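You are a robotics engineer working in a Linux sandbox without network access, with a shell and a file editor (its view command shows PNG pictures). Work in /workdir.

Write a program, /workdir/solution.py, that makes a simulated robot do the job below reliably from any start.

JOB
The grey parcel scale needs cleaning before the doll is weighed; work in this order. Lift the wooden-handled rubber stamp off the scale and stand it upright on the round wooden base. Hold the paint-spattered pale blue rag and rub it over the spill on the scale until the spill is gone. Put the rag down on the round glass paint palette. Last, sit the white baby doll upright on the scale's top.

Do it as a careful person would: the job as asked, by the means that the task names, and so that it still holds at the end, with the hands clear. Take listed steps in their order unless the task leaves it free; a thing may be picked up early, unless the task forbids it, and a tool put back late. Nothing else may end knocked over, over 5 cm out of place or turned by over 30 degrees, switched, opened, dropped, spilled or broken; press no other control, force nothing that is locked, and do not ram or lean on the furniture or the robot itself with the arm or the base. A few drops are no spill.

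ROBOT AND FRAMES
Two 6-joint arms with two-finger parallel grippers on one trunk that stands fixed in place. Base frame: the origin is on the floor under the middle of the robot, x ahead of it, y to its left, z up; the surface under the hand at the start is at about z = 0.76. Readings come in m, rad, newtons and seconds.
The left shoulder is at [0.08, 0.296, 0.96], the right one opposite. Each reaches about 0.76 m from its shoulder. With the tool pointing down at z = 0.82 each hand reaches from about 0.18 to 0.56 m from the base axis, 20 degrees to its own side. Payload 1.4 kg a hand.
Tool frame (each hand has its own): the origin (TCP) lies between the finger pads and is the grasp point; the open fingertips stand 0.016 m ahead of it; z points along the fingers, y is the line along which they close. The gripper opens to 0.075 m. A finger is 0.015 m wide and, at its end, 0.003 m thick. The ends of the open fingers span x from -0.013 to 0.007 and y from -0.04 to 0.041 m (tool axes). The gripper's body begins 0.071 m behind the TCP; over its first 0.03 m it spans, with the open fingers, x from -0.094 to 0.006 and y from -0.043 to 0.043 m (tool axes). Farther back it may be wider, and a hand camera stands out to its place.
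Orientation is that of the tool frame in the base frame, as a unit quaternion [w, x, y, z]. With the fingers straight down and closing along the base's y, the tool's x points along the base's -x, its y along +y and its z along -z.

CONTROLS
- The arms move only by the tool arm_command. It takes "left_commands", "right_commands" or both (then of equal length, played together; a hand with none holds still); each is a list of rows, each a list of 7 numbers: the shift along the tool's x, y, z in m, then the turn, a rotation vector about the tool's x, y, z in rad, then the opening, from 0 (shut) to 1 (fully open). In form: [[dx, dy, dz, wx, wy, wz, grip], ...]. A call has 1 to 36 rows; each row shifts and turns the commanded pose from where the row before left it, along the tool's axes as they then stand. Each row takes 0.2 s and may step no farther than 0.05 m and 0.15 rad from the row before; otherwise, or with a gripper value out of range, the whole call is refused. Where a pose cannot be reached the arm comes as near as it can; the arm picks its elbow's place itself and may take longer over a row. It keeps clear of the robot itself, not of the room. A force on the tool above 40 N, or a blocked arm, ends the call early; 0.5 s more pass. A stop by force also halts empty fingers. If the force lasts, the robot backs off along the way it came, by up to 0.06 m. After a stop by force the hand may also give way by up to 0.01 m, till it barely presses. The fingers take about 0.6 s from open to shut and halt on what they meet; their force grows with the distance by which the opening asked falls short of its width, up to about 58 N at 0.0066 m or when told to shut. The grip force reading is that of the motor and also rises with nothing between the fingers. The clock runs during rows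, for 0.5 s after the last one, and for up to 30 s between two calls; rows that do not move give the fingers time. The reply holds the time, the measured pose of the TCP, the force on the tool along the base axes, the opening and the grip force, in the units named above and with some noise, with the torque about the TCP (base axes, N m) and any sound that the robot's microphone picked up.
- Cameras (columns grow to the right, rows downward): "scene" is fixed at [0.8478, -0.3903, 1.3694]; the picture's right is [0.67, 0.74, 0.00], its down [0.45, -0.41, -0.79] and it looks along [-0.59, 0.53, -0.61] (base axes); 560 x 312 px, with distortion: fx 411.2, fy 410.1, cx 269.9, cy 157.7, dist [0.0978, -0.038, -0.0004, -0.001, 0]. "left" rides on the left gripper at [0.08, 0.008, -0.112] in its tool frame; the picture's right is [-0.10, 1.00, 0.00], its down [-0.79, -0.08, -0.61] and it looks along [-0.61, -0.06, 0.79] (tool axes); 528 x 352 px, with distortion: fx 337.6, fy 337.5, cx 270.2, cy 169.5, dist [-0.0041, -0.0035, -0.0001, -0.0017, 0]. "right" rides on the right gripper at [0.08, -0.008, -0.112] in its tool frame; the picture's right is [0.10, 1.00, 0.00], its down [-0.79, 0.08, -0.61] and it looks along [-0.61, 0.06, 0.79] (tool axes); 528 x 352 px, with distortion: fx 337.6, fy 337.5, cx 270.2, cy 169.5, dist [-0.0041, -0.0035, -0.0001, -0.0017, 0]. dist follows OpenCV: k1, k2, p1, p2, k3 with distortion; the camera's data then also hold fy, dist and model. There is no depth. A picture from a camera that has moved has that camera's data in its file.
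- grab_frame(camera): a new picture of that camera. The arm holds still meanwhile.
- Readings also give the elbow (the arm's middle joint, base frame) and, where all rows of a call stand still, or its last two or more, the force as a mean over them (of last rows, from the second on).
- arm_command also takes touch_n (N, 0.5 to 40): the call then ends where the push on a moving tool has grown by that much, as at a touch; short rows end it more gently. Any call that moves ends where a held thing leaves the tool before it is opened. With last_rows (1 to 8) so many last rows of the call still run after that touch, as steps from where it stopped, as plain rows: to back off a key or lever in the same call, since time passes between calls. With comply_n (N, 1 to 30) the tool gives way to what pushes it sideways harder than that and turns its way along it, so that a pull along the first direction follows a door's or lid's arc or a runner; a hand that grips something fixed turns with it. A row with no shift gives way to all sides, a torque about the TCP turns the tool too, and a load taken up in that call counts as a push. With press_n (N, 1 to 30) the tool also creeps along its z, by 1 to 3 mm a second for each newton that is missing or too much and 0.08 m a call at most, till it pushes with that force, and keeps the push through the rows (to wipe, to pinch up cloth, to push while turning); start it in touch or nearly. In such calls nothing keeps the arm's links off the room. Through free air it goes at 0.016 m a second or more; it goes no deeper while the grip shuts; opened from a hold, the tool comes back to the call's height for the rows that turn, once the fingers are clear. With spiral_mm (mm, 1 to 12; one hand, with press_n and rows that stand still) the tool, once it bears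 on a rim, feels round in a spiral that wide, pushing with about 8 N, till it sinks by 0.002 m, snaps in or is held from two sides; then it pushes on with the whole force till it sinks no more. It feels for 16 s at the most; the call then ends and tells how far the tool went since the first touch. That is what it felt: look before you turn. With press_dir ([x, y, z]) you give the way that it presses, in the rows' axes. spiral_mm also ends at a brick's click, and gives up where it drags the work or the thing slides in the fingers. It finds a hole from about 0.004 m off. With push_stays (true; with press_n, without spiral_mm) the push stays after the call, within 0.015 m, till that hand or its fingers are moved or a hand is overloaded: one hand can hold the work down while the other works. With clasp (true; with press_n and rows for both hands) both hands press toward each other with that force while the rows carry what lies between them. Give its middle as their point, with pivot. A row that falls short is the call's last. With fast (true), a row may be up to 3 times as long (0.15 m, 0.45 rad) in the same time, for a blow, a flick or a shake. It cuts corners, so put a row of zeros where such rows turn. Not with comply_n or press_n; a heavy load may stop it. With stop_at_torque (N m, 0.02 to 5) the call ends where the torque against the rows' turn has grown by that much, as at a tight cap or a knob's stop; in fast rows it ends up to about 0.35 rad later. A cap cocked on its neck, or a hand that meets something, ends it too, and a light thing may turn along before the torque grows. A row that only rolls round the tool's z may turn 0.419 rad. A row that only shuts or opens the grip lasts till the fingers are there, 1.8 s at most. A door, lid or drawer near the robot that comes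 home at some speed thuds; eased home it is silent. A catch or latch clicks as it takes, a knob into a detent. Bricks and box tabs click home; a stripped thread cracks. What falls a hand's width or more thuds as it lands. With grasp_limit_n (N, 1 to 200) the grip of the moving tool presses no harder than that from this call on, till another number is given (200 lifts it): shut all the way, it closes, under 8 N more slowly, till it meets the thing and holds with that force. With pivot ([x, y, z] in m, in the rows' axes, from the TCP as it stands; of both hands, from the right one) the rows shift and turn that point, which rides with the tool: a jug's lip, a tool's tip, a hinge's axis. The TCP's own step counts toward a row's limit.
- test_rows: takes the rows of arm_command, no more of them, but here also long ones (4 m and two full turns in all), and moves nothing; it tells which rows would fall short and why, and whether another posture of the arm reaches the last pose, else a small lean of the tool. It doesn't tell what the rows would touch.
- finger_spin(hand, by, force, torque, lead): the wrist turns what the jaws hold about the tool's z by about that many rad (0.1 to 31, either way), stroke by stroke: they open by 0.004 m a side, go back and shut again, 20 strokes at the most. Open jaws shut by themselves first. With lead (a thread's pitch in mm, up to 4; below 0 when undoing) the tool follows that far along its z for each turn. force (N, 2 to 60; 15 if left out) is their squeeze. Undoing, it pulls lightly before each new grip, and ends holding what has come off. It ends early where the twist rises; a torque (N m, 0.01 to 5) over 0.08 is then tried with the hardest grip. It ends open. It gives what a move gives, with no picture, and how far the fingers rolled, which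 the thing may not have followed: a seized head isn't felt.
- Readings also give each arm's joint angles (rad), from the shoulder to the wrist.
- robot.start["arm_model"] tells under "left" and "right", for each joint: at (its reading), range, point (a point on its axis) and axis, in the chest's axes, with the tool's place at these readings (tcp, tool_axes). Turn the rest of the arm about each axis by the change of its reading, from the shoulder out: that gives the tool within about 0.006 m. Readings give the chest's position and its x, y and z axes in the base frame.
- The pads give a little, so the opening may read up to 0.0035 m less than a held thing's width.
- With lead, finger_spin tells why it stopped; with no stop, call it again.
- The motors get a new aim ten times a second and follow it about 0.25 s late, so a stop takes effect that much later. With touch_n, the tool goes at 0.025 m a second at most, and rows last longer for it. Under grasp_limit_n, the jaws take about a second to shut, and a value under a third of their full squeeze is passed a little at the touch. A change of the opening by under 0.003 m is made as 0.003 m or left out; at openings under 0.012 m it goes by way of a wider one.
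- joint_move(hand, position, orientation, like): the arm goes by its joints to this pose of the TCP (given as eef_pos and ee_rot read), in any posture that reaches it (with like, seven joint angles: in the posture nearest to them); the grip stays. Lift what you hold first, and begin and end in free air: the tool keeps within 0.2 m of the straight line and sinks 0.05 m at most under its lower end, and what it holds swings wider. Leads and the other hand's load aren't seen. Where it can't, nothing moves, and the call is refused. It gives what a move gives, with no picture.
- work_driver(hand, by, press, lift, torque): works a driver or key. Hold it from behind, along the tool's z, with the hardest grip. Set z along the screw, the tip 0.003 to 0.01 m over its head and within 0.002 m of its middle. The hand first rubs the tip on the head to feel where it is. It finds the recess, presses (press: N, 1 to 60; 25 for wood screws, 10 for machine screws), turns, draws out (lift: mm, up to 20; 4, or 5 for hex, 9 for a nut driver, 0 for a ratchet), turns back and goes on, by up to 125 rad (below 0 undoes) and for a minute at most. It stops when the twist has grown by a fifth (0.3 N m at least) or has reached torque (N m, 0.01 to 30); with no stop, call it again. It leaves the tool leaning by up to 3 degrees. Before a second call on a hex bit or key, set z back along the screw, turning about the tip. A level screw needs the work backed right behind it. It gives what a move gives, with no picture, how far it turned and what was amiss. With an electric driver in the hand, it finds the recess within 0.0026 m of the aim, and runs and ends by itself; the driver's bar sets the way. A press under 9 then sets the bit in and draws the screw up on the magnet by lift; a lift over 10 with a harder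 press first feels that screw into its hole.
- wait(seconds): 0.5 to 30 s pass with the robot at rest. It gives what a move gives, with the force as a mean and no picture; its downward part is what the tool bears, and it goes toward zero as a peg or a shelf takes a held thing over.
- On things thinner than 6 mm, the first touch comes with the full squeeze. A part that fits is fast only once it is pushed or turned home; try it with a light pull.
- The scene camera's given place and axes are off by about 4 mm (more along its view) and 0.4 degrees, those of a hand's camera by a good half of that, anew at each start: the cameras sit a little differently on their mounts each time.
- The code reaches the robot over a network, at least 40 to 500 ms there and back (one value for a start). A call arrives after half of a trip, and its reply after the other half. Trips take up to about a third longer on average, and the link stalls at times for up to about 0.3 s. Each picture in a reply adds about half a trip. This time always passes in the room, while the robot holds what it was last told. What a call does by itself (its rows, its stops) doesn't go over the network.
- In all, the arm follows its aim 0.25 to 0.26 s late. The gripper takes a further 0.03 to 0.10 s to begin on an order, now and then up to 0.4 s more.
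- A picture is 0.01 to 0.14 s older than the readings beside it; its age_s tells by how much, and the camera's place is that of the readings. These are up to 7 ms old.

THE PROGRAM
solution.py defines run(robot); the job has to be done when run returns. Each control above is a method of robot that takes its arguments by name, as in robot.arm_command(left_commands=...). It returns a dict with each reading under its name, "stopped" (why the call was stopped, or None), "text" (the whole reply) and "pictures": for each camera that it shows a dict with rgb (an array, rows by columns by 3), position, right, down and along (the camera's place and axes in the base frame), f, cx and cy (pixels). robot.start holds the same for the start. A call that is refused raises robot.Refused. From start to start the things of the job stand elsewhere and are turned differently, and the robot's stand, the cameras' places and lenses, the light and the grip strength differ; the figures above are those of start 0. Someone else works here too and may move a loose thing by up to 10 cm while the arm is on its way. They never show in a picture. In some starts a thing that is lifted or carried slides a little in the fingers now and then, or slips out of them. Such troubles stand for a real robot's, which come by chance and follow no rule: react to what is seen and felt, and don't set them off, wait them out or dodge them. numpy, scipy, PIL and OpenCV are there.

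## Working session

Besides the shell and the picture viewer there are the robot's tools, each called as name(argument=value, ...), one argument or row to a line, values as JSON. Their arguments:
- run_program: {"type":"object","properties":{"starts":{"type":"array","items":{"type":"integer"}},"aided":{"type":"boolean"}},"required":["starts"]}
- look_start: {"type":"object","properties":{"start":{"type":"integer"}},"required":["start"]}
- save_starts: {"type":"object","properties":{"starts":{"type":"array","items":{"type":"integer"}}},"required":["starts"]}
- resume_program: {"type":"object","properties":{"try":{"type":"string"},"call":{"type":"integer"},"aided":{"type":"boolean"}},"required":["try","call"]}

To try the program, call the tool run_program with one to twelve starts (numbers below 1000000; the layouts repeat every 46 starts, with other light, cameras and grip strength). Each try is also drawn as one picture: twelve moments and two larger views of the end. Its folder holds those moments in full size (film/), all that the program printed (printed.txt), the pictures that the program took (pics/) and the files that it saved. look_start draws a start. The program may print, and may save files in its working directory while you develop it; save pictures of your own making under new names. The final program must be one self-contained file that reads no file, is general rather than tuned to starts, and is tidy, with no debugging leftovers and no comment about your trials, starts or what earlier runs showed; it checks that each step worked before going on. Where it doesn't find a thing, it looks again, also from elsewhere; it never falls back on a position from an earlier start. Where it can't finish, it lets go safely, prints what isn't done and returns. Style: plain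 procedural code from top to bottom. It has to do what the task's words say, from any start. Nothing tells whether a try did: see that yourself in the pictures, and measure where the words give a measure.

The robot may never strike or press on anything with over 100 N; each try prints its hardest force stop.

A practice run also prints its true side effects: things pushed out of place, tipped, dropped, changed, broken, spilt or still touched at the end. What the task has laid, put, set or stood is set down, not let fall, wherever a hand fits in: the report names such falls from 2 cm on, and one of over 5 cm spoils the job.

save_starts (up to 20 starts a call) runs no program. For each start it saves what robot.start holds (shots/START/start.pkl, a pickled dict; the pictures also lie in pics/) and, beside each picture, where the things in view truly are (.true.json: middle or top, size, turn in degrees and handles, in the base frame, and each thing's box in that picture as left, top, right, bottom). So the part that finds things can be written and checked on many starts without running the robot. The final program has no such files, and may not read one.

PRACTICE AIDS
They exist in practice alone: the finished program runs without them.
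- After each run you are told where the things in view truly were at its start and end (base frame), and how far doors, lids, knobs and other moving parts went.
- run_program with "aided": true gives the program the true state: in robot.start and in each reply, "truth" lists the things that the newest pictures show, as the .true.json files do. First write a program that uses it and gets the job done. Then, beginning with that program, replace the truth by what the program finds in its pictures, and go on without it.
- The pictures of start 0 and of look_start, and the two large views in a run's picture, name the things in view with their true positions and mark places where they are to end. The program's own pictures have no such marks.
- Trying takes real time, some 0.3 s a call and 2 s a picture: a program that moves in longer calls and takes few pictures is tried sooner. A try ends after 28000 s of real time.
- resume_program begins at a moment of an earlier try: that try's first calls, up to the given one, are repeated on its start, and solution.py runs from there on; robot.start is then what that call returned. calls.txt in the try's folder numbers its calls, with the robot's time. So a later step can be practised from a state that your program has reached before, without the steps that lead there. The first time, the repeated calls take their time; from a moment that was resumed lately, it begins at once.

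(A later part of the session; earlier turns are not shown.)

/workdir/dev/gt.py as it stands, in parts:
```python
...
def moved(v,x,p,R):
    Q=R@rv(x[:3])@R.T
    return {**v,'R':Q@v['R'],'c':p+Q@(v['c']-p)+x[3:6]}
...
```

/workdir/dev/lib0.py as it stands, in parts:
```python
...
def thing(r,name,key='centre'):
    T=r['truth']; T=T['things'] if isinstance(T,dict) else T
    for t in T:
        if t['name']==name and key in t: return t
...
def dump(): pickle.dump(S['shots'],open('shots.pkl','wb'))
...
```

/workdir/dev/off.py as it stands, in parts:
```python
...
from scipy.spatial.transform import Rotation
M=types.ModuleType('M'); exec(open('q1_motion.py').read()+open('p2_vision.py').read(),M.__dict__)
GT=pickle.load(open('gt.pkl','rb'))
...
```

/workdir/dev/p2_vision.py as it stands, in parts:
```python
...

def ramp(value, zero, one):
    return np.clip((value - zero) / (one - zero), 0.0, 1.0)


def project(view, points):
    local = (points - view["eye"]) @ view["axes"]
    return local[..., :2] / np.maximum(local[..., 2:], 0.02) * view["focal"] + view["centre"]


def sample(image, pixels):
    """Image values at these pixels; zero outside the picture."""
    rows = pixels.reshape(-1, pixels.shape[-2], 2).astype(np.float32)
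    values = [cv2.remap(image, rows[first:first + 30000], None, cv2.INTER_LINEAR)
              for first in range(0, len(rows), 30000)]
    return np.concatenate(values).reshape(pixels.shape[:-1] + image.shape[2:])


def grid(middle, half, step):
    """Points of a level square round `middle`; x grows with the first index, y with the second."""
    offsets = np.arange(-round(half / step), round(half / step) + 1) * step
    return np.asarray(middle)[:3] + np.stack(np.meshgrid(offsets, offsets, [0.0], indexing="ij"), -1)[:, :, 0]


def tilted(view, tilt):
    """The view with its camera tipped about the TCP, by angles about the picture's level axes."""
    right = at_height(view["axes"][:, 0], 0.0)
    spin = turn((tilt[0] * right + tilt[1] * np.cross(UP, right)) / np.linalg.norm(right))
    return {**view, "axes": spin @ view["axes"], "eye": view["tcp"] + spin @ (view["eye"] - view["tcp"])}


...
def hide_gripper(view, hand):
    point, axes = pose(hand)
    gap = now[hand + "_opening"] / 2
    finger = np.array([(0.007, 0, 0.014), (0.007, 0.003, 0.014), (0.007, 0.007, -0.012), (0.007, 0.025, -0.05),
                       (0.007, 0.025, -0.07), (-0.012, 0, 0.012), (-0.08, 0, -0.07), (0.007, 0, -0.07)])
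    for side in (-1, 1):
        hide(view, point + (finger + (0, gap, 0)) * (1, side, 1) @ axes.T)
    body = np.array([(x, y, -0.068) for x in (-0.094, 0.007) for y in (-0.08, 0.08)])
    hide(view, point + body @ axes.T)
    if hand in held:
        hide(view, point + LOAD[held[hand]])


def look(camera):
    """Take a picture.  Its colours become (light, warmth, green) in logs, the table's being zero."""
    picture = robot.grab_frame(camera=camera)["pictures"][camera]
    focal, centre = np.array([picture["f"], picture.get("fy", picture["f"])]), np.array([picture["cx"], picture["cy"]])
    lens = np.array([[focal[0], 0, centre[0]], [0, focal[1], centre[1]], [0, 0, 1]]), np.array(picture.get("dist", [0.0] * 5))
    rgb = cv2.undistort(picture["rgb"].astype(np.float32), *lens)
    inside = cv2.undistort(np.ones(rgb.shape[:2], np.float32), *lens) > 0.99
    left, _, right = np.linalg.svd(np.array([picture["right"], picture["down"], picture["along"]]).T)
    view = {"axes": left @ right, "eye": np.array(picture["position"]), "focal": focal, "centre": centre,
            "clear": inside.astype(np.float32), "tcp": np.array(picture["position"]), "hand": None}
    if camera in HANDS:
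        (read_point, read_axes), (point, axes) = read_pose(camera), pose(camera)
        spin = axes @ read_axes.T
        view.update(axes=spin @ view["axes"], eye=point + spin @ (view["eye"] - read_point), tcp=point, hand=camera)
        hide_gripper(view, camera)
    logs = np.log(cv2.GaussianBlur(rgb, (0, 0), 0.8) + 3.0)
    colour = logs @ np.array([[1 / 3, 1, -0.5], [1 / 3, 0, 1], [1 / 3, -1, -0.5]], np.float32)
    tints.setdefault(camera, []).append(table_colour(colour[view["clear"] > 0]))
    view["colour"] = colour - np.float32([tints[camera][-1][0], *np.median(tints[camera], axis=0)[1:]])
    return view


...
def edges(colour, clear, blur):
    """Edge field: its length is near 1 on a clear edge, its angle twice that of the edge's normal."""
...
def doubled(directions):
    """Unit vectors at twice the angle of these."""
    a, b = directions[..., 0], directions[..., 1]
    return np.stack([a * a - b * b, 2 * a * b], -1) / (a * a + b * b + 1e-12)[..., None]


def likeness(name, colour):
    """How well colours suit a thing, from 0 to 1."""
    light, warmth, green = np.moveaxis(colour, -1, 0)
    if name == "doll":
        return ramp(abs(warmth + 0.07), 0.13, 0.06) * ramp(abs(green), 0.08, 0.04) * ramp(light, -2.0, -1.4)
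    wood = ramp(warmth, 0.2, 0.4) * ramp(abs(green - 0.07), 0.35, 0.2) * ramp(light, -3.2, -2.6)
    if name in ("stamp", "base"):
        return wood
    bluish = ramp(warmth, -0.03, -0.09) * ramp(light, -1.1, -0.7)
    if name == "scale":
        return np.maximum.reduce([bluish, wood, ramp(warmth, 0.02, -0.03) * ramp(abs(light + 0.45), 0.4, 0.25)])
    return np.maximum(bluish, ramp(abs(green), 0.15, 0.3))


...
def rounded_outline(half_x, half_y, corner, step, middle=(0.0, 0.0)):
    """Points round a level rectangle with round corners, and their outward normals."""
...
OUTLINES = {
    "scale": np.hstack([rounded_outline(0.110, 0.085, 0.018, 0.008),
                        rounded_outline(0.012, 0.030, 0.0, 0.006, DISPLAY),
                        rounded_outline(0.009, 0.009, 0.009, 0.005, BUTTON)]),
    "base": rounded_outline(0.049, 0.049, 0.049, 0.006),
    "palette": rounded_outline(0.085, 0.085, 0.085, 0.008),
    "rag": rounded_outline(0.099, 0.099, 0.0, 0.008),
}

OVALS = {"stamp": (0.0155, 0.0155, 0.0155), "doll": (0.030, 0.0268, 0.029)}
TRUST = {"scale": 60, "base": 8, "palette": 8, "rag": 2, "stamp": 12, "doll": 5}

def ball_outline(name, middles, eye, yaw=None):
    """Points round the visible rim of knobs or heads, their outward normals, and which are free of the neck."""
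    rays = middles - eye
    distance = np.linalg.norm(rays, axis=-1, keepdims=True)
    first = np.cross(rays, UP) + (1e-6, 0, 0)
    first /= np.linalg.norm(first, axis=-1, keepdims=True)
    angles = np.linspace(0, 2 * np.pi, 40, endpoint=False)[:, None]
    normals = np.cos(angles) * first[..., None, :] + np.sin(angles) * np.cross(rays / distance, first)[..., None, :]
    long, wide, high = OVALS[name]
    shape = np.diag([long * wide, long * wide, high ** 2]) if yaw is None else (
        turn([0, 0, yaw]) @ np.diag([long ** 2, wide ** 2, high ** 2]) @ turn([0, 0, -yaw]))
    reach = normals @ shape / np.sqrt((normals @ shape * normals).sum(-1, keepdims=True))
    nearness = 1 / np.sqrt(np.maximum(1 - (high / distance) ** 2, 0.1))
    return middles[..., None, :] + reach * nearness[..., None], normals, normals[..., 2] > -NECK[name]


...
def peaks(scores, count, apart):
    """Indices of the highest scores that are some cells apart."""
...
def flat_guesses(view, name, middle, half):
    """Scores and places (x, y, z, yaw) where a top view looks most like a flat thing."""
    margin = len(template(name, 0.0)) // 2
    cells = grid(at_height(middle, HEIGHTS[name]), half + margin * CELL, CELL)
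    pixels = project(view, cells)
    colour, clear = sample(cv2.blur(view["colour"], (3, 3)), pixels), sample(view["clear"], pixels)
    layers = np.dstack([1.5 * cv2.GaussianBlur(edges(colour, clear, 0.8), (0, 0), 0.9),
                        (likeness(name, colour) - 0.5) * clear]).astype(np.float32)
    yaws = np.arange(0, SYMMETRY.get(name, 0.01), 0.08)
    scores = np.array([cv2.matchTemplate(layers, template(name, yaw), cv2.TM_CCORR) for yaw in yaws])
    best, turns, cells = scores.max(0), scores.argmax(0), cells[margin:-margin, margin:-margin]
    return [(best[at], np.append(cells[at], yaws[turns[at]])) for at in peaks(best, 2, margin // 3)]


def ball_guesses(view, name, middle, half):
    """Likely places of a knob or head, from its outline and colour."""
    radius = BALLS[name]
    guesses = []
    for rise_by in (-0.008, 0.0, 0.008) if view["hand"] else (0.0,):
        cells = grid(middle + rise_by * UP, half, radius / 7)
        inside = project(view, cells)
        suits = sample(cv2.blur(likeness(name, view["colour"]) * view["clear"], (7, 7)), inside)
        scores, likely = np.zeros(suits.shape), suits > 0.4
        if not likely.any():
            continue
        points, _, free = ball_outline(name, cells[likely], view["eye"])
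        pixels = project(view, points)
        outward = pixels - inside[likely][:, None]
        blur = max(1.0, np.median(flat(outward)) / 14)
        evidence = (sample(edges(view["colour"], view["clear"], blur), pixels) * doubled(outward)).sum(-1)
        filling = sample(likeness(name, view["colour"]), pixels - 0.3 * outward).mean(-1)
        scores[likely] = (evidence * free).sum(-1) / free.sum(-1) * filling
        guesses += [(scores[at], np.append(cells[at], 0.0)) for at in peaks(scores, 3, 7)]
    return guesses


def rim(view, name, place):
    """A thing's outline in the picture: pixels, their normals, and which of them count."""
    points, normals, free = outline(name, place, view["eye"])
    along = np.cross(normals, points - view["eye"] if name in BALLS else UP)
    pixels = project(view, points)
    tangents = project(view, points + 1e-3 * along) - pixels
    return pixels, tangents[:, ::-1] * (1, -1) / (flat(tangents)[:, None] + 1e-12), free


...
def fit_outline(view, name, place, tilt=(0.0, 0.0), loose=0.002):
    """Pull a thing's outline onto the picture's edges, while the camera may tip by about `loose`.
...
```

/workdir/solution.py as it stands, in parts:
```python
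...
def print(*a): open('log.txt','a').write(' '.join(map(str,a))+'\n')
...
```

View /workdir/dev/m1.png

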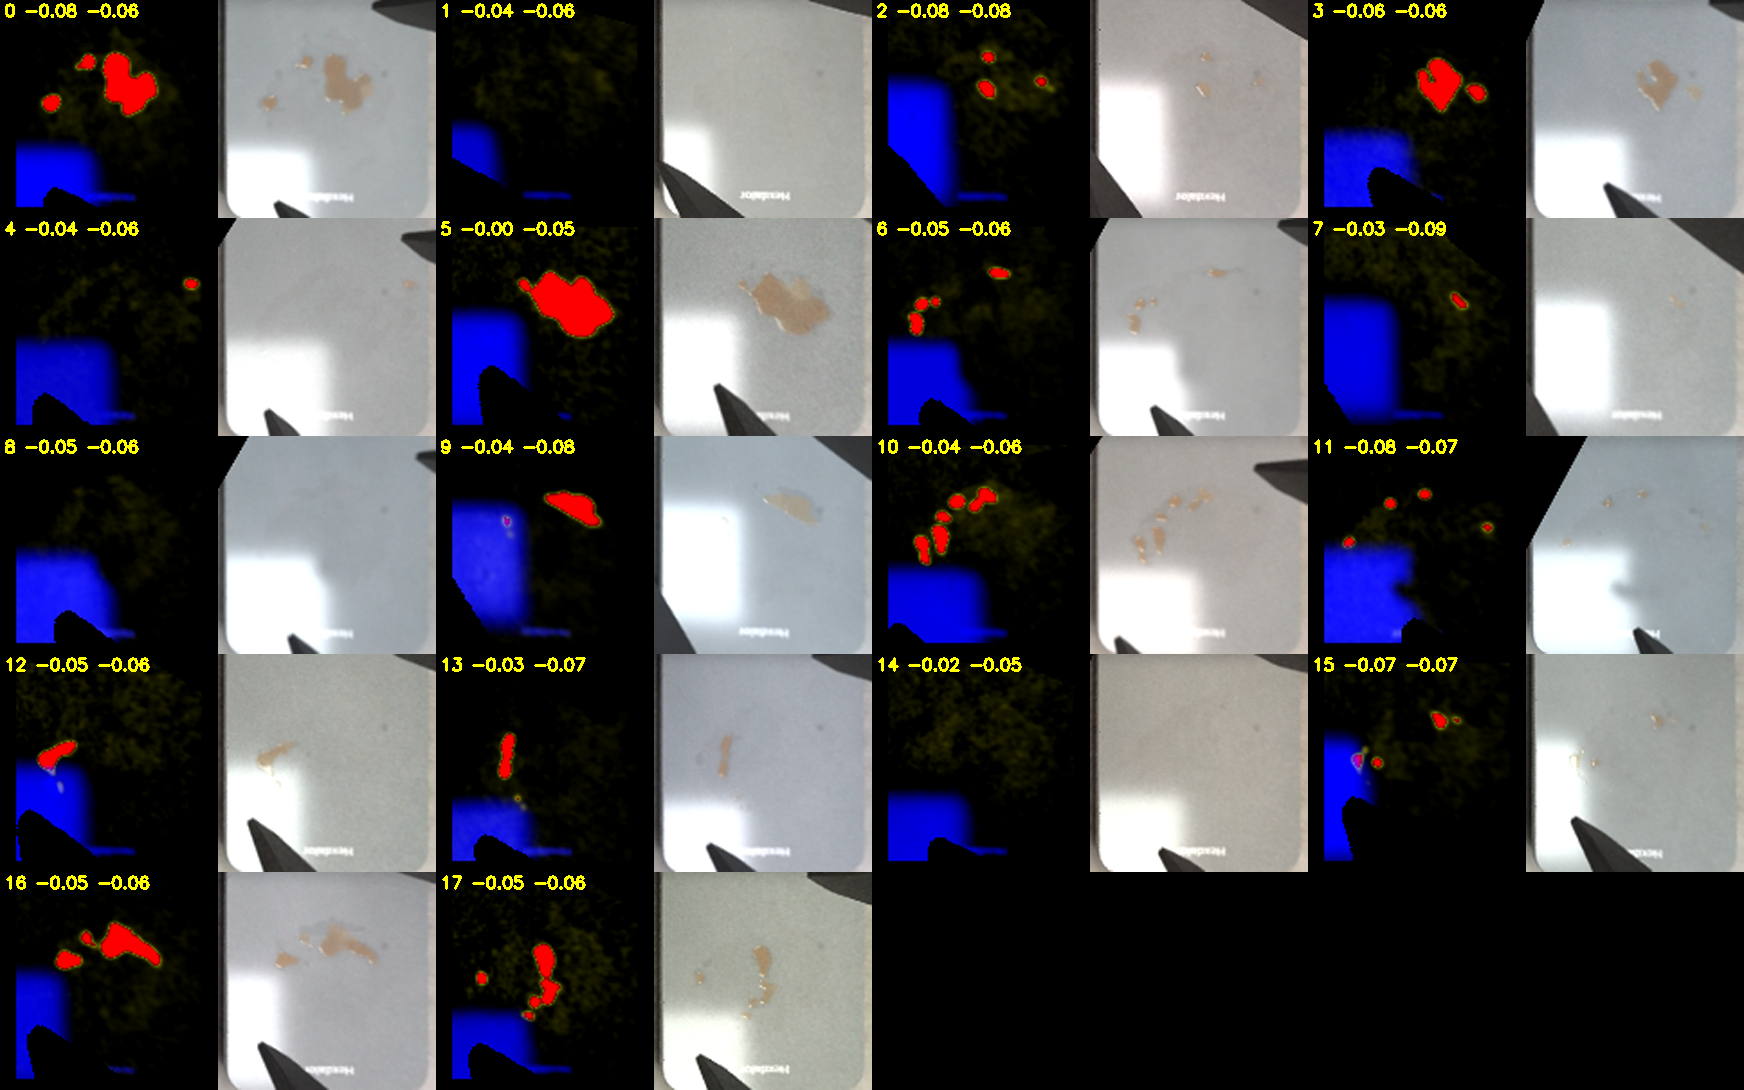

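```bash
cd /workdir/dev; cat > a_head.py <<'E'
"""Clean the parcel scale and sit the doll on it.

Order of work: stamp from the scale to the wooden base, wipe the spill with the rag,
rag to the palette, doll onto the scale.  Lengths are in metres, in the base frame.
A thing's place is (x, y, z, yaw): that of its top, or of the stamp's knob or the doll's head.
"""
import functools

import cv2
import numpy as np
from scipy.optimize import least_squares
from scipy.spatial.transform import Rotation

UP = np.array([0.0, 0.0, 1.0])
HANDS = ("left", "right")

# The flat things.
TABLE = 0.76
TOPS = {"scale": TABLE + 0.018, "base": TABLE + 0.012, "palette": TABLE + 0.013, "rag": TABLE + 0.002}
RADII = {"scale": 0.085, "base": 0.049, "palette": 0.085, "rag": 0.099}
SYMMETRY = {"scale": 2 * np.pi, "rag": np.pi / 2}
SCALE_HALF = np.array([0.110, 0.085])
PAN = np.array([0.018, 0.0, 0.0])                     # middle of the weighing top, in the scale's axes
DISPLAY, BUTTON = (-0.085, 0.0), (-0.086, -0.054)

# The tall things are held by a ball: the stamp's knob, the doll's head.
BALLS = {"stamp": 0.0155, "doll": 0.0285}
OVALS = {"stamp": (0.0155, 0.0155, 0.0155), "doll": (0.030, 0.0268, 0.029)}
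STANDS = {"stamp": 0.061, "doll": 0.100}              # the ball's middle over the thing's foot
NECKS = {"stamp": 0.2, "doll": 0.35}                  # radii under that middle where the neck begins
# What hangs under the TCP when a thing is held, as rings: (radius, height).
LOADS = {"stamp": [(0.015, 0.012), (0.035, -0.04), (0.035, -0.061)],
         "doll": [(0.028, 0.015), (0.065, -0.04), (0.075, -0.1)],
         "rag": [(0.03, 0.0), (0.045, -0.06), (0.045, -0.125)]}

# Vision.
CELL = 0.003                                          # of top views
FAINT_EDGE = 0.01
TRUST = {"scale": 60, "base": 8, "palette": 8, "rag": 2, "stamp": 12, "doll": 5}   # weight of an outline
GOOD = {"scale": 0.7, "base": 0.82, "palette": 0.75, "rag": 0.55, "stamp": 0.92, "doll": 0.72}

# The robot.
TRAVEL_HEIGHT = 0.945                                 # the whole hand is higher than the doll here
WRIST = np.array([-0.044, 0.0, -0.240])               # the wrist's pitch joint, in tool axes
REACH = 0.497                                         # from shoulder to wrist, short of a stretched arm
LEANS = np.radians([0, 8, 16, 22, 28, 34, 40, 46, 52, 58, -10, -20])

robot = None
now = {}        # newest readings
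grip = {}       # opening last asked of each hand
held = {}       # what each hand holds
pivot = {}      # each arm's upright first axis
bias = {}       # each calibrated hand's true axes in its read axes, and its true height over the read one
tints = {}      # the table's colour in each camera's pictures
things = {}     # each thing's place when last seen
E
cat > b_motion.py <<'E'


# ---------------------------------------------------------------- geometry

def turn(vector):
    return Rotation.from_rotvec(vector).as_matrix()


def flat(vector):
    return np.linalg.norm(np.asarray(vector)[..., :2], axis=-1)


def ramp(value, zero, one):
    return np.clip((value - zero) / (one - zero), 0.0, 1.0)


def at_height(point, z):
    return np.array([point[0], point[1], z])


def heading(angle):
    return np.array([np.cos(angle), np.sin(angle), 0.0])


def attitude(yaw, lean):
    """Tool axes: fingers down, then leaning toward the heading yaw."""
    return turn([0, 0, yaw]) @ turn([0, -lean, 0]) @ np.diag([-1.0, 1.0, -1.0])


def bearing(hand, point):
    """Heading of a point as seen from the arm's first axis."""
    return np.arctan2(point[1] - pivot[hand][1], point[0] - pivot[hand][0])


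def polar(hand, distance, angle, z):
    return at_height(pivot[hand] + distance * heading(angle), z)


def on_scale(points):
    """From the scale's axes to the base frame."""
    return things["scale"][:3] + points @ turn([0, 0, things["scale"][3]]).T


def floor(points):
    """Height of the surface under these points."""
    height = np.full(points.shape[:-1], TABLE)
    if "scale" in things:
        local = (points - things["scale"][:3]) @ turn([0, 0, things["scale"][3]])
        height = np.where((abs(local[..., :2]) < SCALE_HALF).all(-1), TOPS["scale"], height)
    if "base" in things:
        height = np.where(flat(points - things["base"][:3]) < RADII["base"], TOPS["base"], height)
    return height


def load_points(name):
    return np.array([at_height(radius * heading(k * np.pi / 6), z) for radius, z in LOADS[name] for k in range(12)])


# ---------------------------------------------------------------- moving the arms

def read_pose(hand):
    w, x, y, z = now[hand + "_ee_rot"]
    return np.array(now[hand + "_eef_pos"]), Rotation.from_quat([x, y, z, w]).as_matrix()


def pose(hand):
    """The tool's pose, freed of the error that its camera has shown."""
    (point, axes), (spin, lift) = read_pose(hand), bias.get(hand, (np.eye(3), 0.0))
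    return point + lift * UP, axes @ spin


def as_read(hand, point, axes):
    spin, lift = bias.get(hand, (np.eye(3), 0.0))
    return point - lift * UP, axes @ spin.T


def path(hand, start, end, step=0.03):
    """Poses from start to end, in an arc round the arm's first axis."""
    (p0, axes0), (p1, axes1) = start, end
    a0, a1 = bearing(hand, p0), bearing(hand, p1)
    r0, r1 = flat(p0 - pivot[hand]), flat(p1 - pivot[hand])
    twist = Rotation.from_matrix(axes0.T @ turn([0, 0, a0 - a1]) @ axes1).as_rotvec()
    length = np.linalg.norm([r1 - r0, (a1 - a0) * max(r0, r1), p1[2] - p0[2]])
    count = int(max(length / step, (np.linalg.norm(twist) + abs(a1 - a0)) / 0.13)) + 1
    return [(polar(hand, r0 + t * (r1 - r0), a0 + t * (a1 - a0), p0[2] + t * (p1[2] - p0[2])),
             turn([0, 0, t * (a1 - a0)]) @ axes0 @ turn(t * twist)) for t in np.arange(1, count + 1) / count]


def path_through(hand, stops, step=0.03):
    return [p for start, end in zip([pose(hand)] + stops, stops) for p in path(hand, start, end, step)]


def rows_through(hand, poses):
    poses = [as_read(hand, *p) for p in poses]
    rows = []
    for (p0, axes0), (p1, axes1) in zip([read_pose(hand)] + poses, poses):
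        spin = Rotation.from_matrix(axes0.T @ axes1).as_rotvec()
        rows.append([float(v) for v in (*axes0.T @ (p1 - p0), *spin, grip[hand])])
    return rows


def fills_grip(hand, name):
    """Whether the shut fingers stand as far apart as they do with this thing between them."""
    opening = now[hand + "_opening"]
    return abs(opening - 2 * BALLS[name]) < 0.4 * BALLS[name] + 0.002 if name in BALLS else opening > 0.001


def play(hand, rows, **options):
    """Run rows.  Returns whether they ran to their end without anything leaving the fingers."""
    for first in range(0, len(rows), 36):
        now.update(robot.arm_command(**{hand + "_commands": rows[first:first + 36]}, **options))
        stopped = now["stopped"]
        if stopped and hand in held:
            now.update(robot.wait(seconds=1.5))
        if hand in held and not fills_grip(hand, held[hand]):
            name = held.pop(hand)
            things[name] = np.append(at_height(pose(hand)[0], things[name][2]), 0.0)
            return False
        if stopped:
            return False
    return True


def move(hand, point, axes=None, step=0.03, within=None):
    """Move the tool; with `within`, make up for the soft joints till it is that near."""
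    goal = (np.array(point[:3]), pose(hand)[1] if axes is None else axes)
    for _ in range(4):
        if not play(hand, rows_through(hand, path_through(hand, [goal], step))):
            return False
        if within is None or not within < np.linalg.norm(pose(hand)[0] - goal[0]) < 0.04:
            break
    return True


def nudge(hand, shift):
    """Shift the commanded pose by a small vector of the base frame."""
    return play(hand, [[float(v) for v in (*read_pose(hand)[1].T @ shift, 0, 0, 0, grip[hand])]])


def set_grip(hand, opening, **options):
    grip[hand] = opening
    play(hand, [[0, 0, 0, 0, 0, 0, opening]], **options)


def travel(hand, point, axes, within=None):
    """Go to a pose by way of the height at which the hand clears everything."""
    if pose(hand)[0][2] < TRAVEL_HEIGHT - 0.012:
        if not move(hand, at_height(pose(hand)[0], TRAVEL_HEIGHT), within=0.012):
            return False
    if point[2] < TRAVEL_HEIGHT - 0.012 and not move(hand, at_height(point, TRAVEL_HEIGHT), axes, step=0.04):
        return False
    return move(hand, point, axes, step=0.04, within=within)


def park(hand):
    """Take the hand up and out to its own side."""
    side = 0.7 * np.sign(pivot[hand][1])
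    point = polar(hand, 0.22, side, TRAVEL_HEIGHT if hand in held else 0.98)
    return np.linalg.norm(pose(hand)[0] - point) < 0.03 or travel(hand, point, attitude(side, 0.0))


def feel_down(hand, lowest, force=6.0):
    """Lower the tool in small steps till it stands still and presses with `force`.

    Friction in the joints shows both as force and as short stalls, so both signs are needed.
    Returns whether the tool met something above `lowest`."""
    if not nudge(hand, -0.01 * UP):
        return False
    heights = [pose(hand)[0][2]]
    while heights[-1] > lowest and nudge(hand, -0.003 * UP):
        heights.append(pose(hand)[0][2])
        stalled = np.sum(np.array(heights) < heights[-1] + 0.0025) - 1
        push = now[hand + "_wrist_force"][2]
        if stalled >= force / 1.2 or (stalled >= 2 and push > force) or push > force + 8:
            return True
    return False


# ---------------------------------------------------------------- choosing how to hold the hand

def hand_points():
    """Points on the outside of the open gripper and its camera, in tool axes."""
    points = [(x, y, z) for x in (-0.094, -0.044, 0.006) for y in (-0.05, 0, 0.05) for z in (-0.071, -0.1)]
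    points += [(x, y, z) for x in (0.06, 0.1) for y in (-0.03, 0, 0.03) for z in (-0.095, -0.135)]
    points += [(0.03, 0, -0.12), (-0.01, 0, -0.17), (0.0, 0, -0.24)]
    for side in (-1, 1):
        points += [(0, side * 0.04, 0.016), (0, side * 0.046, -0.015),
                   (0, side * 0.063, -0.05), (-0.05, side * 0.05, -0.035)]
    return np.array(points)


def clearance(poses, name, loaded=False):
    """Least room between the hand, at work on one thing, and the other tall things."""
    points = np.vstack([p + hand_points() @ axes.T for p, axes in poses]
                       + [p + load_points(name) for p, _ in poses if loaded])
    gaps = [1.0]
    for other in BALLS.keys() & things.keys() - {name}:
        ball, radius, foot = things[other][:3], BALLS[other], LOADS[other][-1][0]
        for wide, top in ((radius + 0.004, radius + 0.003), (foot, -0.03)):
            gaps.append(np.maximum(flat(points - ball) - wide, points[:, 2] - ball[2] - top).min())
    return min(gaps)


def in_reach(hand, poses):
    """Whether the wrist stays near enough to the shoulder."""
    wrists = np.array([p + axes @ WRIST - pivot[hand] for p, axes in (as_read(hand, *p) for p in poses)])
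    return np.hypot(flat(wrists) - 0.02, wrists[:, 2]).max() < REACH


def feasible(hand, poses):
    """Whether the arm, coming from above, gets to these poses."""
    angle = bearing(hand, poses[0][0])
    entry = (polar(hand, 0.3, angle, TRAVEL_HEIGHT), attitude(angle, 0.2))
    return in_reach(hand, poses) and "short" not in robot.test_rows(
        **{hand + "_commands": rows_through(hand, [entry] + poses)})["text"]


def choose_yaw(hand, name, lean, points, back=0.0):
    """Tool axes with this lean that suit these points and a spot `back` behind the first, or None."""
    for twist in (0, 0.3, -0.3, 0.6, -0.6):
        axes = attitude(bearing(hand, points[0]) + twist, lean)
        poses = [(point, axes) for point in [points[0] - back * axes[:, 2], *points]]
        if clearance(poses, name) > 0.015 and feasible(hand, poses):
            return axes
    return None


def choose_axes(hand, name, points):
    """The most upright tool axes that suit these points, or None."""
    for lean in LEANS:
        axes = choose_yaw(hand, name, lean, points)
        if axes is not None:
            return axes
    return None
E
python - <<'E'
s=open('p2_vision.py').read()
def sub(a,b,new):
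    global s
    i=s.index(a); j=s.index(b,i) if b else len(s); s=s[:i]+new+s[j:]
sub('def ramp(','def project','')
s=s.replace('HEIGHTS','TOPS').replace('NECK[','NECKS[').replace('point + LOAD[held[hand]]','point + load_points(held[hand])')
sub('OVALS = {','def ball_outline','')
s=s.replace('''    return {**view, "axes": spin @ view["axes"], "eye": view["tcp"] + spin @ (view["eye"] - view["tcp"])}''','''    return {**view, "axes": spin @ view["axes"], "eye": view["tcp"] + spin @ (view["eye"] - view["tcp"]),
            "tipped": spin @ view["tipped"]}''')
s=s.replace('''"tcp": np.array(picture["position"]), "hand": None}''','''"tcp": np.array(picture["position"]), "tipped": np.eye(3),
            "hand": None}''')
s=s.replace('''np.maximum.reduce([bluish, wood, ramp(warmth, 0.02, -0.03) * ramp(abs(light + 0.45), 0.4, 0.25)])''','''np.maximum(wood, ramp(warmth, -0.01, -0.05) * ramp(light, -1.1, -0.7))''')
s=s.replace('''    bluish = ramp(warmth, -0.03, -0.09) * ramp(light, -1.1, -0.7)
''','').replace("return np.maximum(bluish, ramp(abs(green), 0.15, 0.3))","return np.maximum(ramp(warmth, -0.03, -0.09) * ramp(light, -1.1, -0.7), ramp(abs(green), 0.15, 0.3))")
s=s.replace("rounded_outline(0.110, 0.085, 0.018, 0.008)","rounded_outline(*SCALE_HALF, 0.018, 0.008)").replace("rounded_outline(0.049, 0.049, 0.049, 0.006)",'rounded_outline(*[RADII["base"]] * 3, 0.006)').replace("rounded_outline(0.085, 0.085, 0.085, 0.008)",'rounded_outline(*[RADII["palette"]] * 3, 0.008)').replace("rounded_outline(0.099, 0.099, 0.0, 0.008)",'rounded_outline(*[RADII["rag"]] * 2, 0.0, 0.008)')
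s=s.replace("for at in peaks(best, 2, margin // 3)]","for at in peaks(best, 3, margin // 2)]")
sub('def ball_guesses(','def rim(','''def ball_guesses(view, name, middle, half):
    """Scores and places where the picture looks most like a knob or a head."""
    level = grid(at_height(middle, STANDS[name]), half, BALLS[name] / 7)
    level += floor(level)[..., None] * UP
    suits = likeness(name, view["colour"]) * view["clear"]
    guesses = []
    for lift in (-0.008, 0.0, 0.008) if view["hand"] else (0.0,):
        cells = level + lift * UP
        middles = project(view, cells)
        likely = sample(cv2.blur(suits, (15, 15)), middles) > 0.25
        if not likely.any():
            continue
        points, _, free = ball_outline(name, cells[likely], view["eye"])
        pixels = project(view, points)
        outward = pixels - middles[likely][:, None]
        field = edges(view["colour"], view["clear"], max(1.0, np.percentile(flat(outward), 75) / 14))
        evidence = (sample(field, pixels) * doubled(outward)).sum(-1)
        scores = np.zeros(likely.shape)
        scores[likely] = (evidence * free).sum(-1) / free.sum(-1) * sample(suits, pixels - 0.3 * outward).mean(-1)
        guesses += [(scores[at], np.append(cells[at], 0.0)) for at in peaks(scores, 3, 7)]
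    return guesses


''')
s+='''

def overlaps(name, place):
    """Whether a flat thing at this place would lie on one that is surer to be told."""
    order = list(RADII)
    return name in RADII and any(flat(place - things[other]) < 0.75 * (RADII[name] + RADII[other])
                                 for other in order[:order.index(name)] if other in things)


def spot(view, name, half=0.13, middle=None):
    """Look for a thing in a picture, round `middle` or else round its last place, and note where it is.

    A camera that isn't calibrated yet may be tipped by several degrees; the view is put right."""
    last = things[name] if middle is None else None
    middle = last if middle is None else middle
    unsure = view["hand"] is not None and view["hand"] not in bias
    guesses = [(score, place, (pitch, 0.0)) for pitch in (np.radians([-6, -3, 0, 3, 6]) if unsure else [0.0])
               for score, place in (ball_guesses if name in BALLS else flat_guesses)(
                   tilted(view, (pitch, 0.0)), name, middle, half) if not overlaps(name, place)]
    if last is not None and name in BALLS:
        guesses += [(score, place, (0.0, 0.0)) for score, place in ball_guesses(view, name, last, 0.012)[::3]]
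    best, result = GOOD[name], None
    expected = lambda place: 0.0 if last is None else ramp(flat(place - last), 0.04, 0.02)
    for score, place, tilt in sorted(guesses, key=lambda g: -g[0] - 0.15 * expected(g[1]))[:5]:
        place, tilt = fit_outline(view, name, place, tilt, 0.08 if unsure else 0.01 if name == "scale" else 0.002)
        merit = rating(tilted(view, tilt), name, place) + 0.5 * score + 0.2 * expected(place)
        if merit > best:
            best, result = merit, (place, tilt)
    if result is None:
        return False
    things[name] = result[0]
    view.update(tilted(view, result[1]))
    return True


def stains(view):
    """Points of the scale's top, in its own axes, that this picture shows stained."""
    cells = grid(PAN, 0.078, 0.0015)
    pixels = project(view, on_scale(cells))
    colour = sample(cv2.GaussianBlur(view["colour"], (0, 0), 1.0), pixels)
    seen = (sample(view["clear"], pixels) > 0.9) & (abs(cells[..., 1]) < 0.074)
    if not seen.any():
        return cells[seen]
    clean = np.percentile(colour[seen], 35, axis=0)
    over = colour - clean
    return cells[seen & (over[..., 1] > 0.07 + 0.3 * ramp(over[..., 0], 0.1, 0.4))]
'''
open('c_vision.py','w').write(s)
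E
cat > d_job.py <<'E'


# ---------------------------------------------------------------- looking for things

def look_at(hand, point, aside=0.0, back=0.0):
    """A picture from above, with the point before the fingers or `aside` of them."""
    distance = flat(point[:3] - pivot[hand])
    angle = bearing(hand, point) + aside / max(distance, 0.25)
    reach = max(0.15, np.interp(distance, (0.22, 0.40, 0.65), (0.15, 0.32, 0.43)) - back)
    axes = attitude(angle, np.interp(distance, (0.40, 0.65), (0.0, 0.33)))
    while reach < 0.25 and not feasible(hand, [(polar(hand, reach, angle, 0.975), axes)]):
        reach += 0.025
    if hand not in held:
        grip[hand] = 1.0
    travel(hand, polar(hand, reach, angle, 0.975), axes)
    return look(hand)


def confirm(name, hand):
    """Look at a thing's last place, and follow it if it has moved.  Returns the picture that shows it."""
    for _ in range(3):
        last = things[name]
        view = look_at(hand, last)
        if not spot(view, name):
            return None
        if flat(things[name] - last) < 0.04:
            return view
    return None


def find(name, hand):
    """Get a close picture of a thing: at its last place, or else after a search over the table."""
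    view = confirm(name, hand) if name in things else None
    side = np.sign(pivot[hand][1])
    places = [polar(hand, distance, side * angle, TABLE) for distance, angles in
              ((0.22, (0.4, -0.1, -0.55)), (0.34, (0.5, 0.0, -0.5, -0.95)), (0.52, (0.25, -0.2, -0.6, -1.0)))
              for angle in angles]
    start = things.get(name, polar(hand, 0.4, -0.4 * side, TABLE))[:3]
    for place in sorted(places, key=lambda place: flat(place - start)):
        if view:
            break
        if spot(look_at(hand, place), name, 0.27, place):
            view = confirm(name, hand)
    if not view:
        things.pop(name, None)
    return view


def calibrate(hand, seen_from_scene):
    """Learn from the scale's outline how far the hand is turned and lowered against its readings."""
    view = find("scale", hand)
    if not view:
        return False
    place, swing = things["scale"], 0.0
    if seen_from_scene is not None and flat(place - seen_from_scene) < 0.04:
        swing = (seen_from_scene[3] - place[3] + np.pi) % (2 * np.pi) - np.pi
        swing *= abs(swing) < 0.18
    point, axes = pose(hand)
    bias[hand] = axes.T @ turn([0, 0, swing]) @ view["tipped"] @ axes, TOPS["scale"] - place[2]
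    things["scale"] = np.append(at_height(point + turn([0, 0, swing]) @ (place[:3] - point), TOPS["scale"]),
                                place[3] + swing)
    return True


def has_moved(name):
    """Whether the scene camera sees a thing well away from its last place."""
    last = things[name]
    if spot(look("scene"), name) and flat(things[name] - last) > 0.03:
        return True
    things[name] = last
    return False


# ---------------------------------------------------------------- standing the stamp and the doll somewhere

def seat(target):
    """The point of a target that a thing is to stand on."""
    return at_height(on_scale(PAN) if target == "scale" else things[target], TOPS[target])


def plan_carry(hand, name, target):
    """A lean and tool axes that suit both the grasp and the target, so that the thing stays upright."""
    ball, goal = things[name][:3], seat(target) + STANDS[name] * UP
    for lean in LEANS:
        if choose_yaw(hand, name, lean, [goal, goal + 0.035 * UP], 0.06) is not None:
            axes = choose_yaw(hand, name, lean, [ball, ball + 0.04 * UP], 0.09)
            if axes is not None:
                return lean, axes
    return None, None


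def grasp(hand, name, axes):
    """Steer the open fingers round the knob or head by the hand's camera, and shut them."""
    grip[hand] = 1.0
    for back, tolerance in ((0.095, 0.02), (0.05, 0.006), (-0.002, 0.0035)):
        for _ in range(3):
            aim = things[name][:3] - back * axes[:, 2]
            if pose(hand)[0][2] > TRAVEL_HEIGHT - 0.012 and flat(aim - pose(hand)[0]) > 0.06:
                arrived = travel(hand, aim, axes)
            else:
                arrived = move(hand, aim, axes, step=0.015, within=0.8 * tolerance)
            seen = arrived and spot(look(hand), name)
            off = np.linalg.norm(things[name][:3] - back * axes[:, 2] - pose(hand)[0])
            if not arrived or off > 0.035 or (back > 0 and not seen):
                return False
            if off < tolerance:
                break
    set_grip(hand, 0.0, grasp_limit_n=30)
    if fills_grip(hand, name):
        held[hand] = name
    return hand in held


def let_go(hand):
    """Open the fingers and draw them back along their length."""
    held.pop(hand, None)
    set_grip(hand, 1.0)
    point, axes = pose(hand)
    if point[2] < 0.9:
        move(hand, point - 0.07 * axes[:, 2] + 0.005 * UP, step=0.02)


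def set_down(hand):
    """Lower the held stamp or doll till it stands, and let go."""
    name, point = held[hand], pose(hand)[0]
    standing = floor(point) + STANDS[name]
    if point[2] > standing + 0.035 and not move(hand, at_height(point, standing + 0.025), step=0.015):
        return
    feel_down(hand, TABLE + STANDS[name] - 0.02)
    if hand in held:
        things[name] = np.append(pose(hand)[0], 0.0)
        nudge(hand, 0.007 * UP)
        let_go(hand)


def carry_to(hand, point, axes, within=None):
    """Take the held thing to a pose, low over the table and round or over the other tall thing."""
    name, (start, start_axes) = held[hand], pose(hand)
    outward = heading(bearing(hand, (start + point) / 2))
    routes = [path_through(hand, [(point, axes)], 0.02)]
    for shift in (0.05 * outward, -0.05 * outward, 0.1 * outward, -0.1 * outward, 0.12 * UP):
        routes.append(path_through(hand, [(start + shift, start_axes), (point + shift, axes), (point, axes)], 0.02))
    room = lambda route: min(clearance(route, name, loaded=True), 0.012) - (not in_reach(hand, route))
    if not play(hand, rows_through(hand, max(routes, key=room))):
        return False
    return within is None or move(hand, point, axes, within=within)


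def carry_over(hand, target, lean):
    """Bring the held thing over its target, after a look at the target from close beside it."""
    name = held[hand]
    height = TOPS["scale"] + 0.022 + STANDS[name]
    if not move(hand, at_height(pose(hand)[0], height), step=0.012, within=0.005):
        return False
    for _ in range(3):
        goal = at_height(seat(target), height)
        distance, angle = flat(goal - pivot[hand]), bearing(hand, goal)
        side = 1 if bearing(hand, pose(hand)[0]) > angle else -1
        stands = [(polar(hand, distance - back, angle + way * aside / distance, height),
                   attitude(angle + way * aside / distance, lean))
                  for back, aside in ((0.09, 0.11), (0.14, 0.13), (0.05, 0.14)) for way in (side, -side)]
        for point, axes in (p for p in stands if clearance([p], name, loaded=True) > 0.015 and feasible(hand, [p])):
            if not carry_to(hand, point, axes):
                return False
            if spot(look(hand), target):
                break
        else:
            return False
        goal = at_height(seat(target), height)
        axes = choose_yaw(hand, name, lean, [goal, goal - 0.025 * UP], 0.04)
        if axes is None or not carry_to(hand, goal, axes, within=0.004):
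            return False
        if not has_moved(target):
            return True
    return False


def stands_on(hand, name, target, tolerance):
    """Whether the hand's camera sees the knob or head at its standing height over the target's middle."""
    view = find(target, hand)
    return bool(view) and spot(view, name, 0.06, seat(target)) and flat(things[name][:3] - seat(target)) < tolerance


def stand_on(hand, name, target, tolerance):
    """Stand the stamp or the doll upright on its target."""
    for _ in range(6):
        if not (find(target, hand) and find(name, hand)):
            return False
        lean, axes = plan_carry(hand, name, target)
        if axes is None:
            return False
        if not grasp(hand, name, axes):
            let_go(hand)
            continue
        origin = pose(hand)
        if not carry_over(hand, target, lean) and hand in held:
            carry_to(hand, at_height(origin[0], pose(hand)[0][2]), origin[1], within=0.005)
        if hand in held:
            set_down(hand)
        if hand not in held and stands_on(hand, name, target, tolerance):
            return True
        if hand in held:
            return False
    return False


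# ---------------------------------------------------------------- the rag

def take_rag(hand):
    """Pinch the rag at its middle and lift it."""
    for _ in range(5):
        if not find("rag", hand):
            return False
        rag = things["rag"]
        surface = floor(rag[:3])
        axes = choose_axes(hand, "rag", [at_height(rag, surface + 0.015), at_height(rag, 0.92)])
        if axes is None:
            return False
        grip[hand] = 0.8
        travel(hand, at_height(rag, surface + 0.1), axes)
        if not spot(look(hand), "rag") or flat(things["rag"] - rag) > 0.03:
            continue
        if not move(hand, at_height(things["rag"], surface + 0.04), axes, within=0.005) or has_moved("rag"):
            continue
        feel_down(hand, surface - 0.01, force=14)
        set_grip(hand, 0.0, grasp_limit_n=200)
        if fills_grip(hand, "rag"):
            held[hand] = "rag"
        if move(hand, at_height(pose(hand)[0], TRAVEL_HEIGHT), within=0.012) and hand in held:
            return True
        let_go(hand)
    return False


def look_past_rag(hand, target):
    """Find a target anew with the rag in the hand, which hides the picture's middle."""
    for aside, back in ((0.16, 0.05), (-0.16, 0.05), (0.24, 0.1), (0.05, 0.2)):
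        view = look_at(hand, things[target], aside, back)
        if hand not in held:
            return False
        if spot(view, target):
            return True
    return False


def inspect_scale(hand):
    """The stained points of the scale's top, or None.  Two pictures, as glare hides a part in each."""
    view = find("scale", hand)
    if not view:
        return None
    points = [stains(view)]
    view = look_at(hand, on_scale(PAN), back=0.1)
    if spot(view, "scale"):
        points.append(stains(view))
    park(hand)
    return np.vstack(points)


def strokes(points, along):
    """Turning points of a zigzag over these points of the scale's top; `along` is 0 or 1, for x or y."""
    low = np.maximum(points.min(0)[:2] - 0.012, PAN[:2] - 0.058)
    high = np.minimum(points.max(0)[:2] + 0.012, PAN[:2] + 0.058)
    middle, half = (low + high) / 2, np.maximum((high - low) / 2, 0.012)
    corners = []
    for count, line in enumerate(np.linspace(-1, 1, int(half[1 - along] / 0.006) + 1)):
        for end in (-1, 1) if count % 2 else (1, -1):
            corners.append(np.append(middle + half * ((line, end) if along else (end, line)), 0.0))
    return np.array(corners)


def rub(hand, points, along):
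    """Rub the held rag over these points of the scale's top."""
    if not look_past_rag(hand, "scale"):
        return
    corners = on_scale(strokes(points, along))
    middle = corners.mean(0)
    axes = choose_axes(hand, "rag", [middle + 0.15 * UP, *(corners[[0, 1, -2, -1]] + 0.015 * UP)])
    if axes is None or not travel(hand, middle + 0.045 * UP, axes, within=0.005) or has_moved("scale"):
        return
    if feel_down(hand, TOPS["scale"], force=4):
        height = pose(hand)[0][2]
        poses = path_through(hand, [(at_height(point, height), axes) for point in [*corners, middle]], 0.015)
        play(hand, rows_through(hand, poses), press_n=3, press_dir=[float(v) for v in -read_pose(hand)[1][2]])


def wipe_scale(hand, other):
    """Rub the spill with the rag in one hand, till the other hand's camera sees none of it."""
    for turn_count in range(9):
        points = inspect_scale(other)
        if points is None:
            return False
        if len(points) < 8 and turn_count:
            return True
        if hand not in held and not take_rag(hand):
            return False
        rub(hand, points if len(points) else PAN + grid(np.zeros(3), 0.04, 0.04)[0], 1 - turn_count % 2)
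        park(hand)
    return False


def lay_rag(hand):
    """Lower the rag onto the palette and let go of it."""
    for _ in range(4):
        if hand not in held and not take_rag(hand):
            return False
        if not look_past_rag(hand, "palette"):
            continue
        palette = things["palette"][:3]
        axes = choose_axes(hand, "rag", [palette + 0.03 * UP, palette + 0.15 * UP])
        if axes is None:
            return False
        aim = palette - 0.012 * heading(bearing(hand, palette))
        if not travel(hand, aim + 0.14 * UP, axes, within=0.005) or has_moved("palette"):
            continue
        if move(hand, aim + 0.035 * UP, axes, step=0.015, within=0.005):
            things["rag"] = np.append(palette, 0.0)
            let_go(hand)
            look_at(hand, palette)
            return True
    return False


# ---------------------------------------------------------------- the job

def prepare():
    """Take a first look over the table and calibrate both hands."""
    for hand in HANDS:
        park(hand)
    view = look("scene")
    for name in ("scale", "base", "palette", "rag", "doll"):
        spot(view, name, 0.42, np.array([0.42, 0.05, TABLE]))
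    seen_from_scene = things.get("scale")
    for hand in HANDS:
        if not calibrate(hand, seen_from_scene):
            return False
        if hand == "left" and not (find("palette", hand) and park(hand)):
            return False
    things["stamp"] = np.append(on_scale(PAN) + STANDS["stamp"] * UP, 0.0)
    return bool(find("doll", "right"))


def clear_hands():
    """Put down whatever is still held, and take both hands away."""
    for hand in HANDS:
        if held.get(hand) == "rag":
            point = pose(hand)[0]
            move(hand, at_height(point, floor(point) + 0.04), step=0.02)
            let_go(hand)
        elif hand in held:
            set_down(hand)
        park(hand)


def run(the_robot):
    global robot
    robot = the_robot
    for record in (now, held, bias, tints, things):
        record.clear()
    now.update(robot.start)
    for hand in HANDS:
        grip[hand] = 1.0
        pivot[hand] = at_height(robot.start["arm_model"][hand]["point"][0], now["chest position"][2])

    steps = [("find the things", prepare),
             ("stand the stamp on the wooden base", lambda: stand_on("right", "stamp", "base", 0.02)),
             ("wipe the spill off the scale", lambda: wipe_scale("left", "right")),
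             ("put the rag on the palette", lambda: lay_rag("left") and park("left")),
             ("sit the doll on the scale", lambda: stand_on("right", "doll", "scale", 0.03))]
    try:
        while steps and steps[0][1]():
            print("Done:", steps.pop(0)[0])
    except robot.Refused as refusal:
        print("The robot refused a call:", refusal)
    clear_hands()
    for task, _ in steps:
        print("Not done:", task)
E
cat > z_log.py <<'E'


import pickle, time, traceback
SHOTS=[]; LAST={}; DEPTH=[0]
def log(*a): open('log.txt','a').write(f"{now.get('clock',0):6.1f} "+' '*DEPTH[0]+' '.join(map(str,a))+'\n')
TN=dict(scale='parcel scale',base='display base',palette='glass lid palette',rag='paint rag',stamp='rubber stamp',doll='doll head')
def _true(name):
    t=LAST.get((TN[name],False))
    return None if t is None else np.array(t['handles'][0] if name in BALLS else t['centre'])
def _track(r):
    for t in r.get('truth') or []:
        k=(t['name'],'top' in t)
        if k in LAST and not k[1] and t['name'] in('rubber stamp','display base','paint rag','glass lid palette','baby doll','parcel scale','moss bag'):
            o,c=np.array(LAST[k]['centre']),np.array(t['centre'])
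            if np.linalg.norm(o-c)>0.004 and not any(h in t['name'] for h in held.values()): log('MOVED',t['name'],o,'->',c,t.get('yaw'),t.get('tilt'))
        LAST[k]=t
def _fmt(a):
    if isinstance(a,np.ndarray): return str(a.round(3).tolist()) if a.size<=4 else f'<{a.shape}>'
    if isinstance(a,dict): return 'view'
    if isinstance(a,(float,np.floating)): return f'{a:.3f}'
    if isinstance(a,(tuple,list)): return '('+','.join(map(_fmt,a))+')' if len(a)<4 else '[..]'
    return str(a)
STACK=[]
def _wrap(fn):
    f=globals()[fn]
    def g(*a,**k):
        log('>',fn,*map(_fmt,a)); DEPTH[0]+=1; STACK.append(fn)
        try: r=f(*a,**k)
        finally: DEPTH[0]-=1; STACK.pop()
        extra=''
        if a and isinstance(a[0],str) and a[0] in HANDS: h=a[0]; extra=f"tcp {_fmt(pose(h)[0])} op {now[h+'_opening']} {now[h+'_finger_force']} Fz {now[h+'_wrist_force'][2]}"
        if fn=='calibrate' and r: extra=f"bias {np.degrees(Rotation.from_matrix(bias[h][0]).as_rotvec()).round(1)} {bias[h][1]:.4f}"
        if fn in('carry_over','set_down','grasp'): extra+=' '+' '.join(f"{n}:{LAST[n,False]['centre']} tilt {LAST[n,False].get('tilt')}" for n in('rubber stamp','baby doll') if (n,False) in LAST)
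        log('<',fn,_fmt(r),extra); return r
    globals()[fn]=g
for _f in WRAP:
    if _f in globals(): _wrap(_f)
_play=play
def play(hand,rows,**o):
    was=held.get(hand); ok=_play(hand,rows,**o)
    if not ok: log('STOP',hand,was,held.get(hand),STOPS[-1:],_fmt(pose(hand)[0]),now[hand+'_opening'])
    return ok
_look=look
def look(c):
    v=_look(c); v['index']=len(SHOTS)-1; return v
_spot=spot; _rating=rating; RATES=[]
def rating(v,n,p):
    r=_rating(v,n,p); RATES.append((round(float(r),2),p)); return r
def spot(v,name,*a):
    RATES.clear(); t0=time.time(); last=things.get(name); ok=_spot(v,name,*a); T=_true(name); p=things.get(name)
    mine=[r for r,q in RATES if ok and q is p]; other=[r for r,q in RATES if not ok or flat(q-p)>0.02]
    log('spot' if ok else 'MISS',name,f"#{v['index']}",v['hand'] or 'scene',_fmt(p) if ok else '','r',mine,'other',max(other,default=None),'shift',None if last is None or not ok else (1e3*(p-last)[:3]).round().astype(int),'err',None if T is None or not ok else (1e3*(p[:3]-T)).round().astype(int),f'{time.time()-t0:.1f}s')
    return ok
STOPS=[]
class Spy:
    def __init__(s,r): s.r=r; s.start=r.start; s.Refused=r.Refused
    def __getattr__(s,k): return getattr(s.r,k)
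    def arm_command(s,**k):
        r=s.r.arm_command(**k); _track(r)
        if r['stopped']: STOPS.append(r['stopped'])
        snd=[l for l in r['text'].split('\n') if 'sound' in l.lower() or 'heard' in l.lower()]
        if snd: log('SOUND',snd)
        return r
    def grab_frame(s,camera):
        r=s.r.grab_frame(camera=camera); _track(r)
        SHOTS.append(dict(cam=camera,tag='/'.join(STACK[-2:]),pic=r['pictures'][camera],truth=list(LAST.values()),r={k:v for k,v in now.items() if k not in('pictures','truth','arm_model')},bias=dict(bias),held=dict(held),things=dict(things),tints={k:list(v) for k,v in tints.items()}))
        return r
_run=run
def run(r):
    SHOTS.clear(); LAST.clear(); _track(r.start)
    try: _run(Spy(r))
    except Exception: log(traceback.format_exc()); raise
    finally: log('END'); pickle.dump(SHOTS,open('shots.pkl','wb'))
E
cat > build.sh <<'E'
#!/bin/bash
cd /workdir/dev
cat a_head.py b_motion.py c_vision.py d_job.py > clean.py
if [ "$1" = clean ]; then cp clean.py ../solution.py; else
(cat clean.py; echo; echo "WRAP='calibrate find grasp plan_carry carry_over set_down stands_on stand_on take_rag look_past_rag inspect_scale rub lay_rag has_moved feel_down pinch raise_fallen'.split()"; cat z_log.py; [ -n "$1" ] && cat $1) > ../solution.py; fi
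python -m py_compile ../solution.py && wc -l clean.py
E
chmod +x build.sh; ./build.sh
```

```text
1002 clean.py
```

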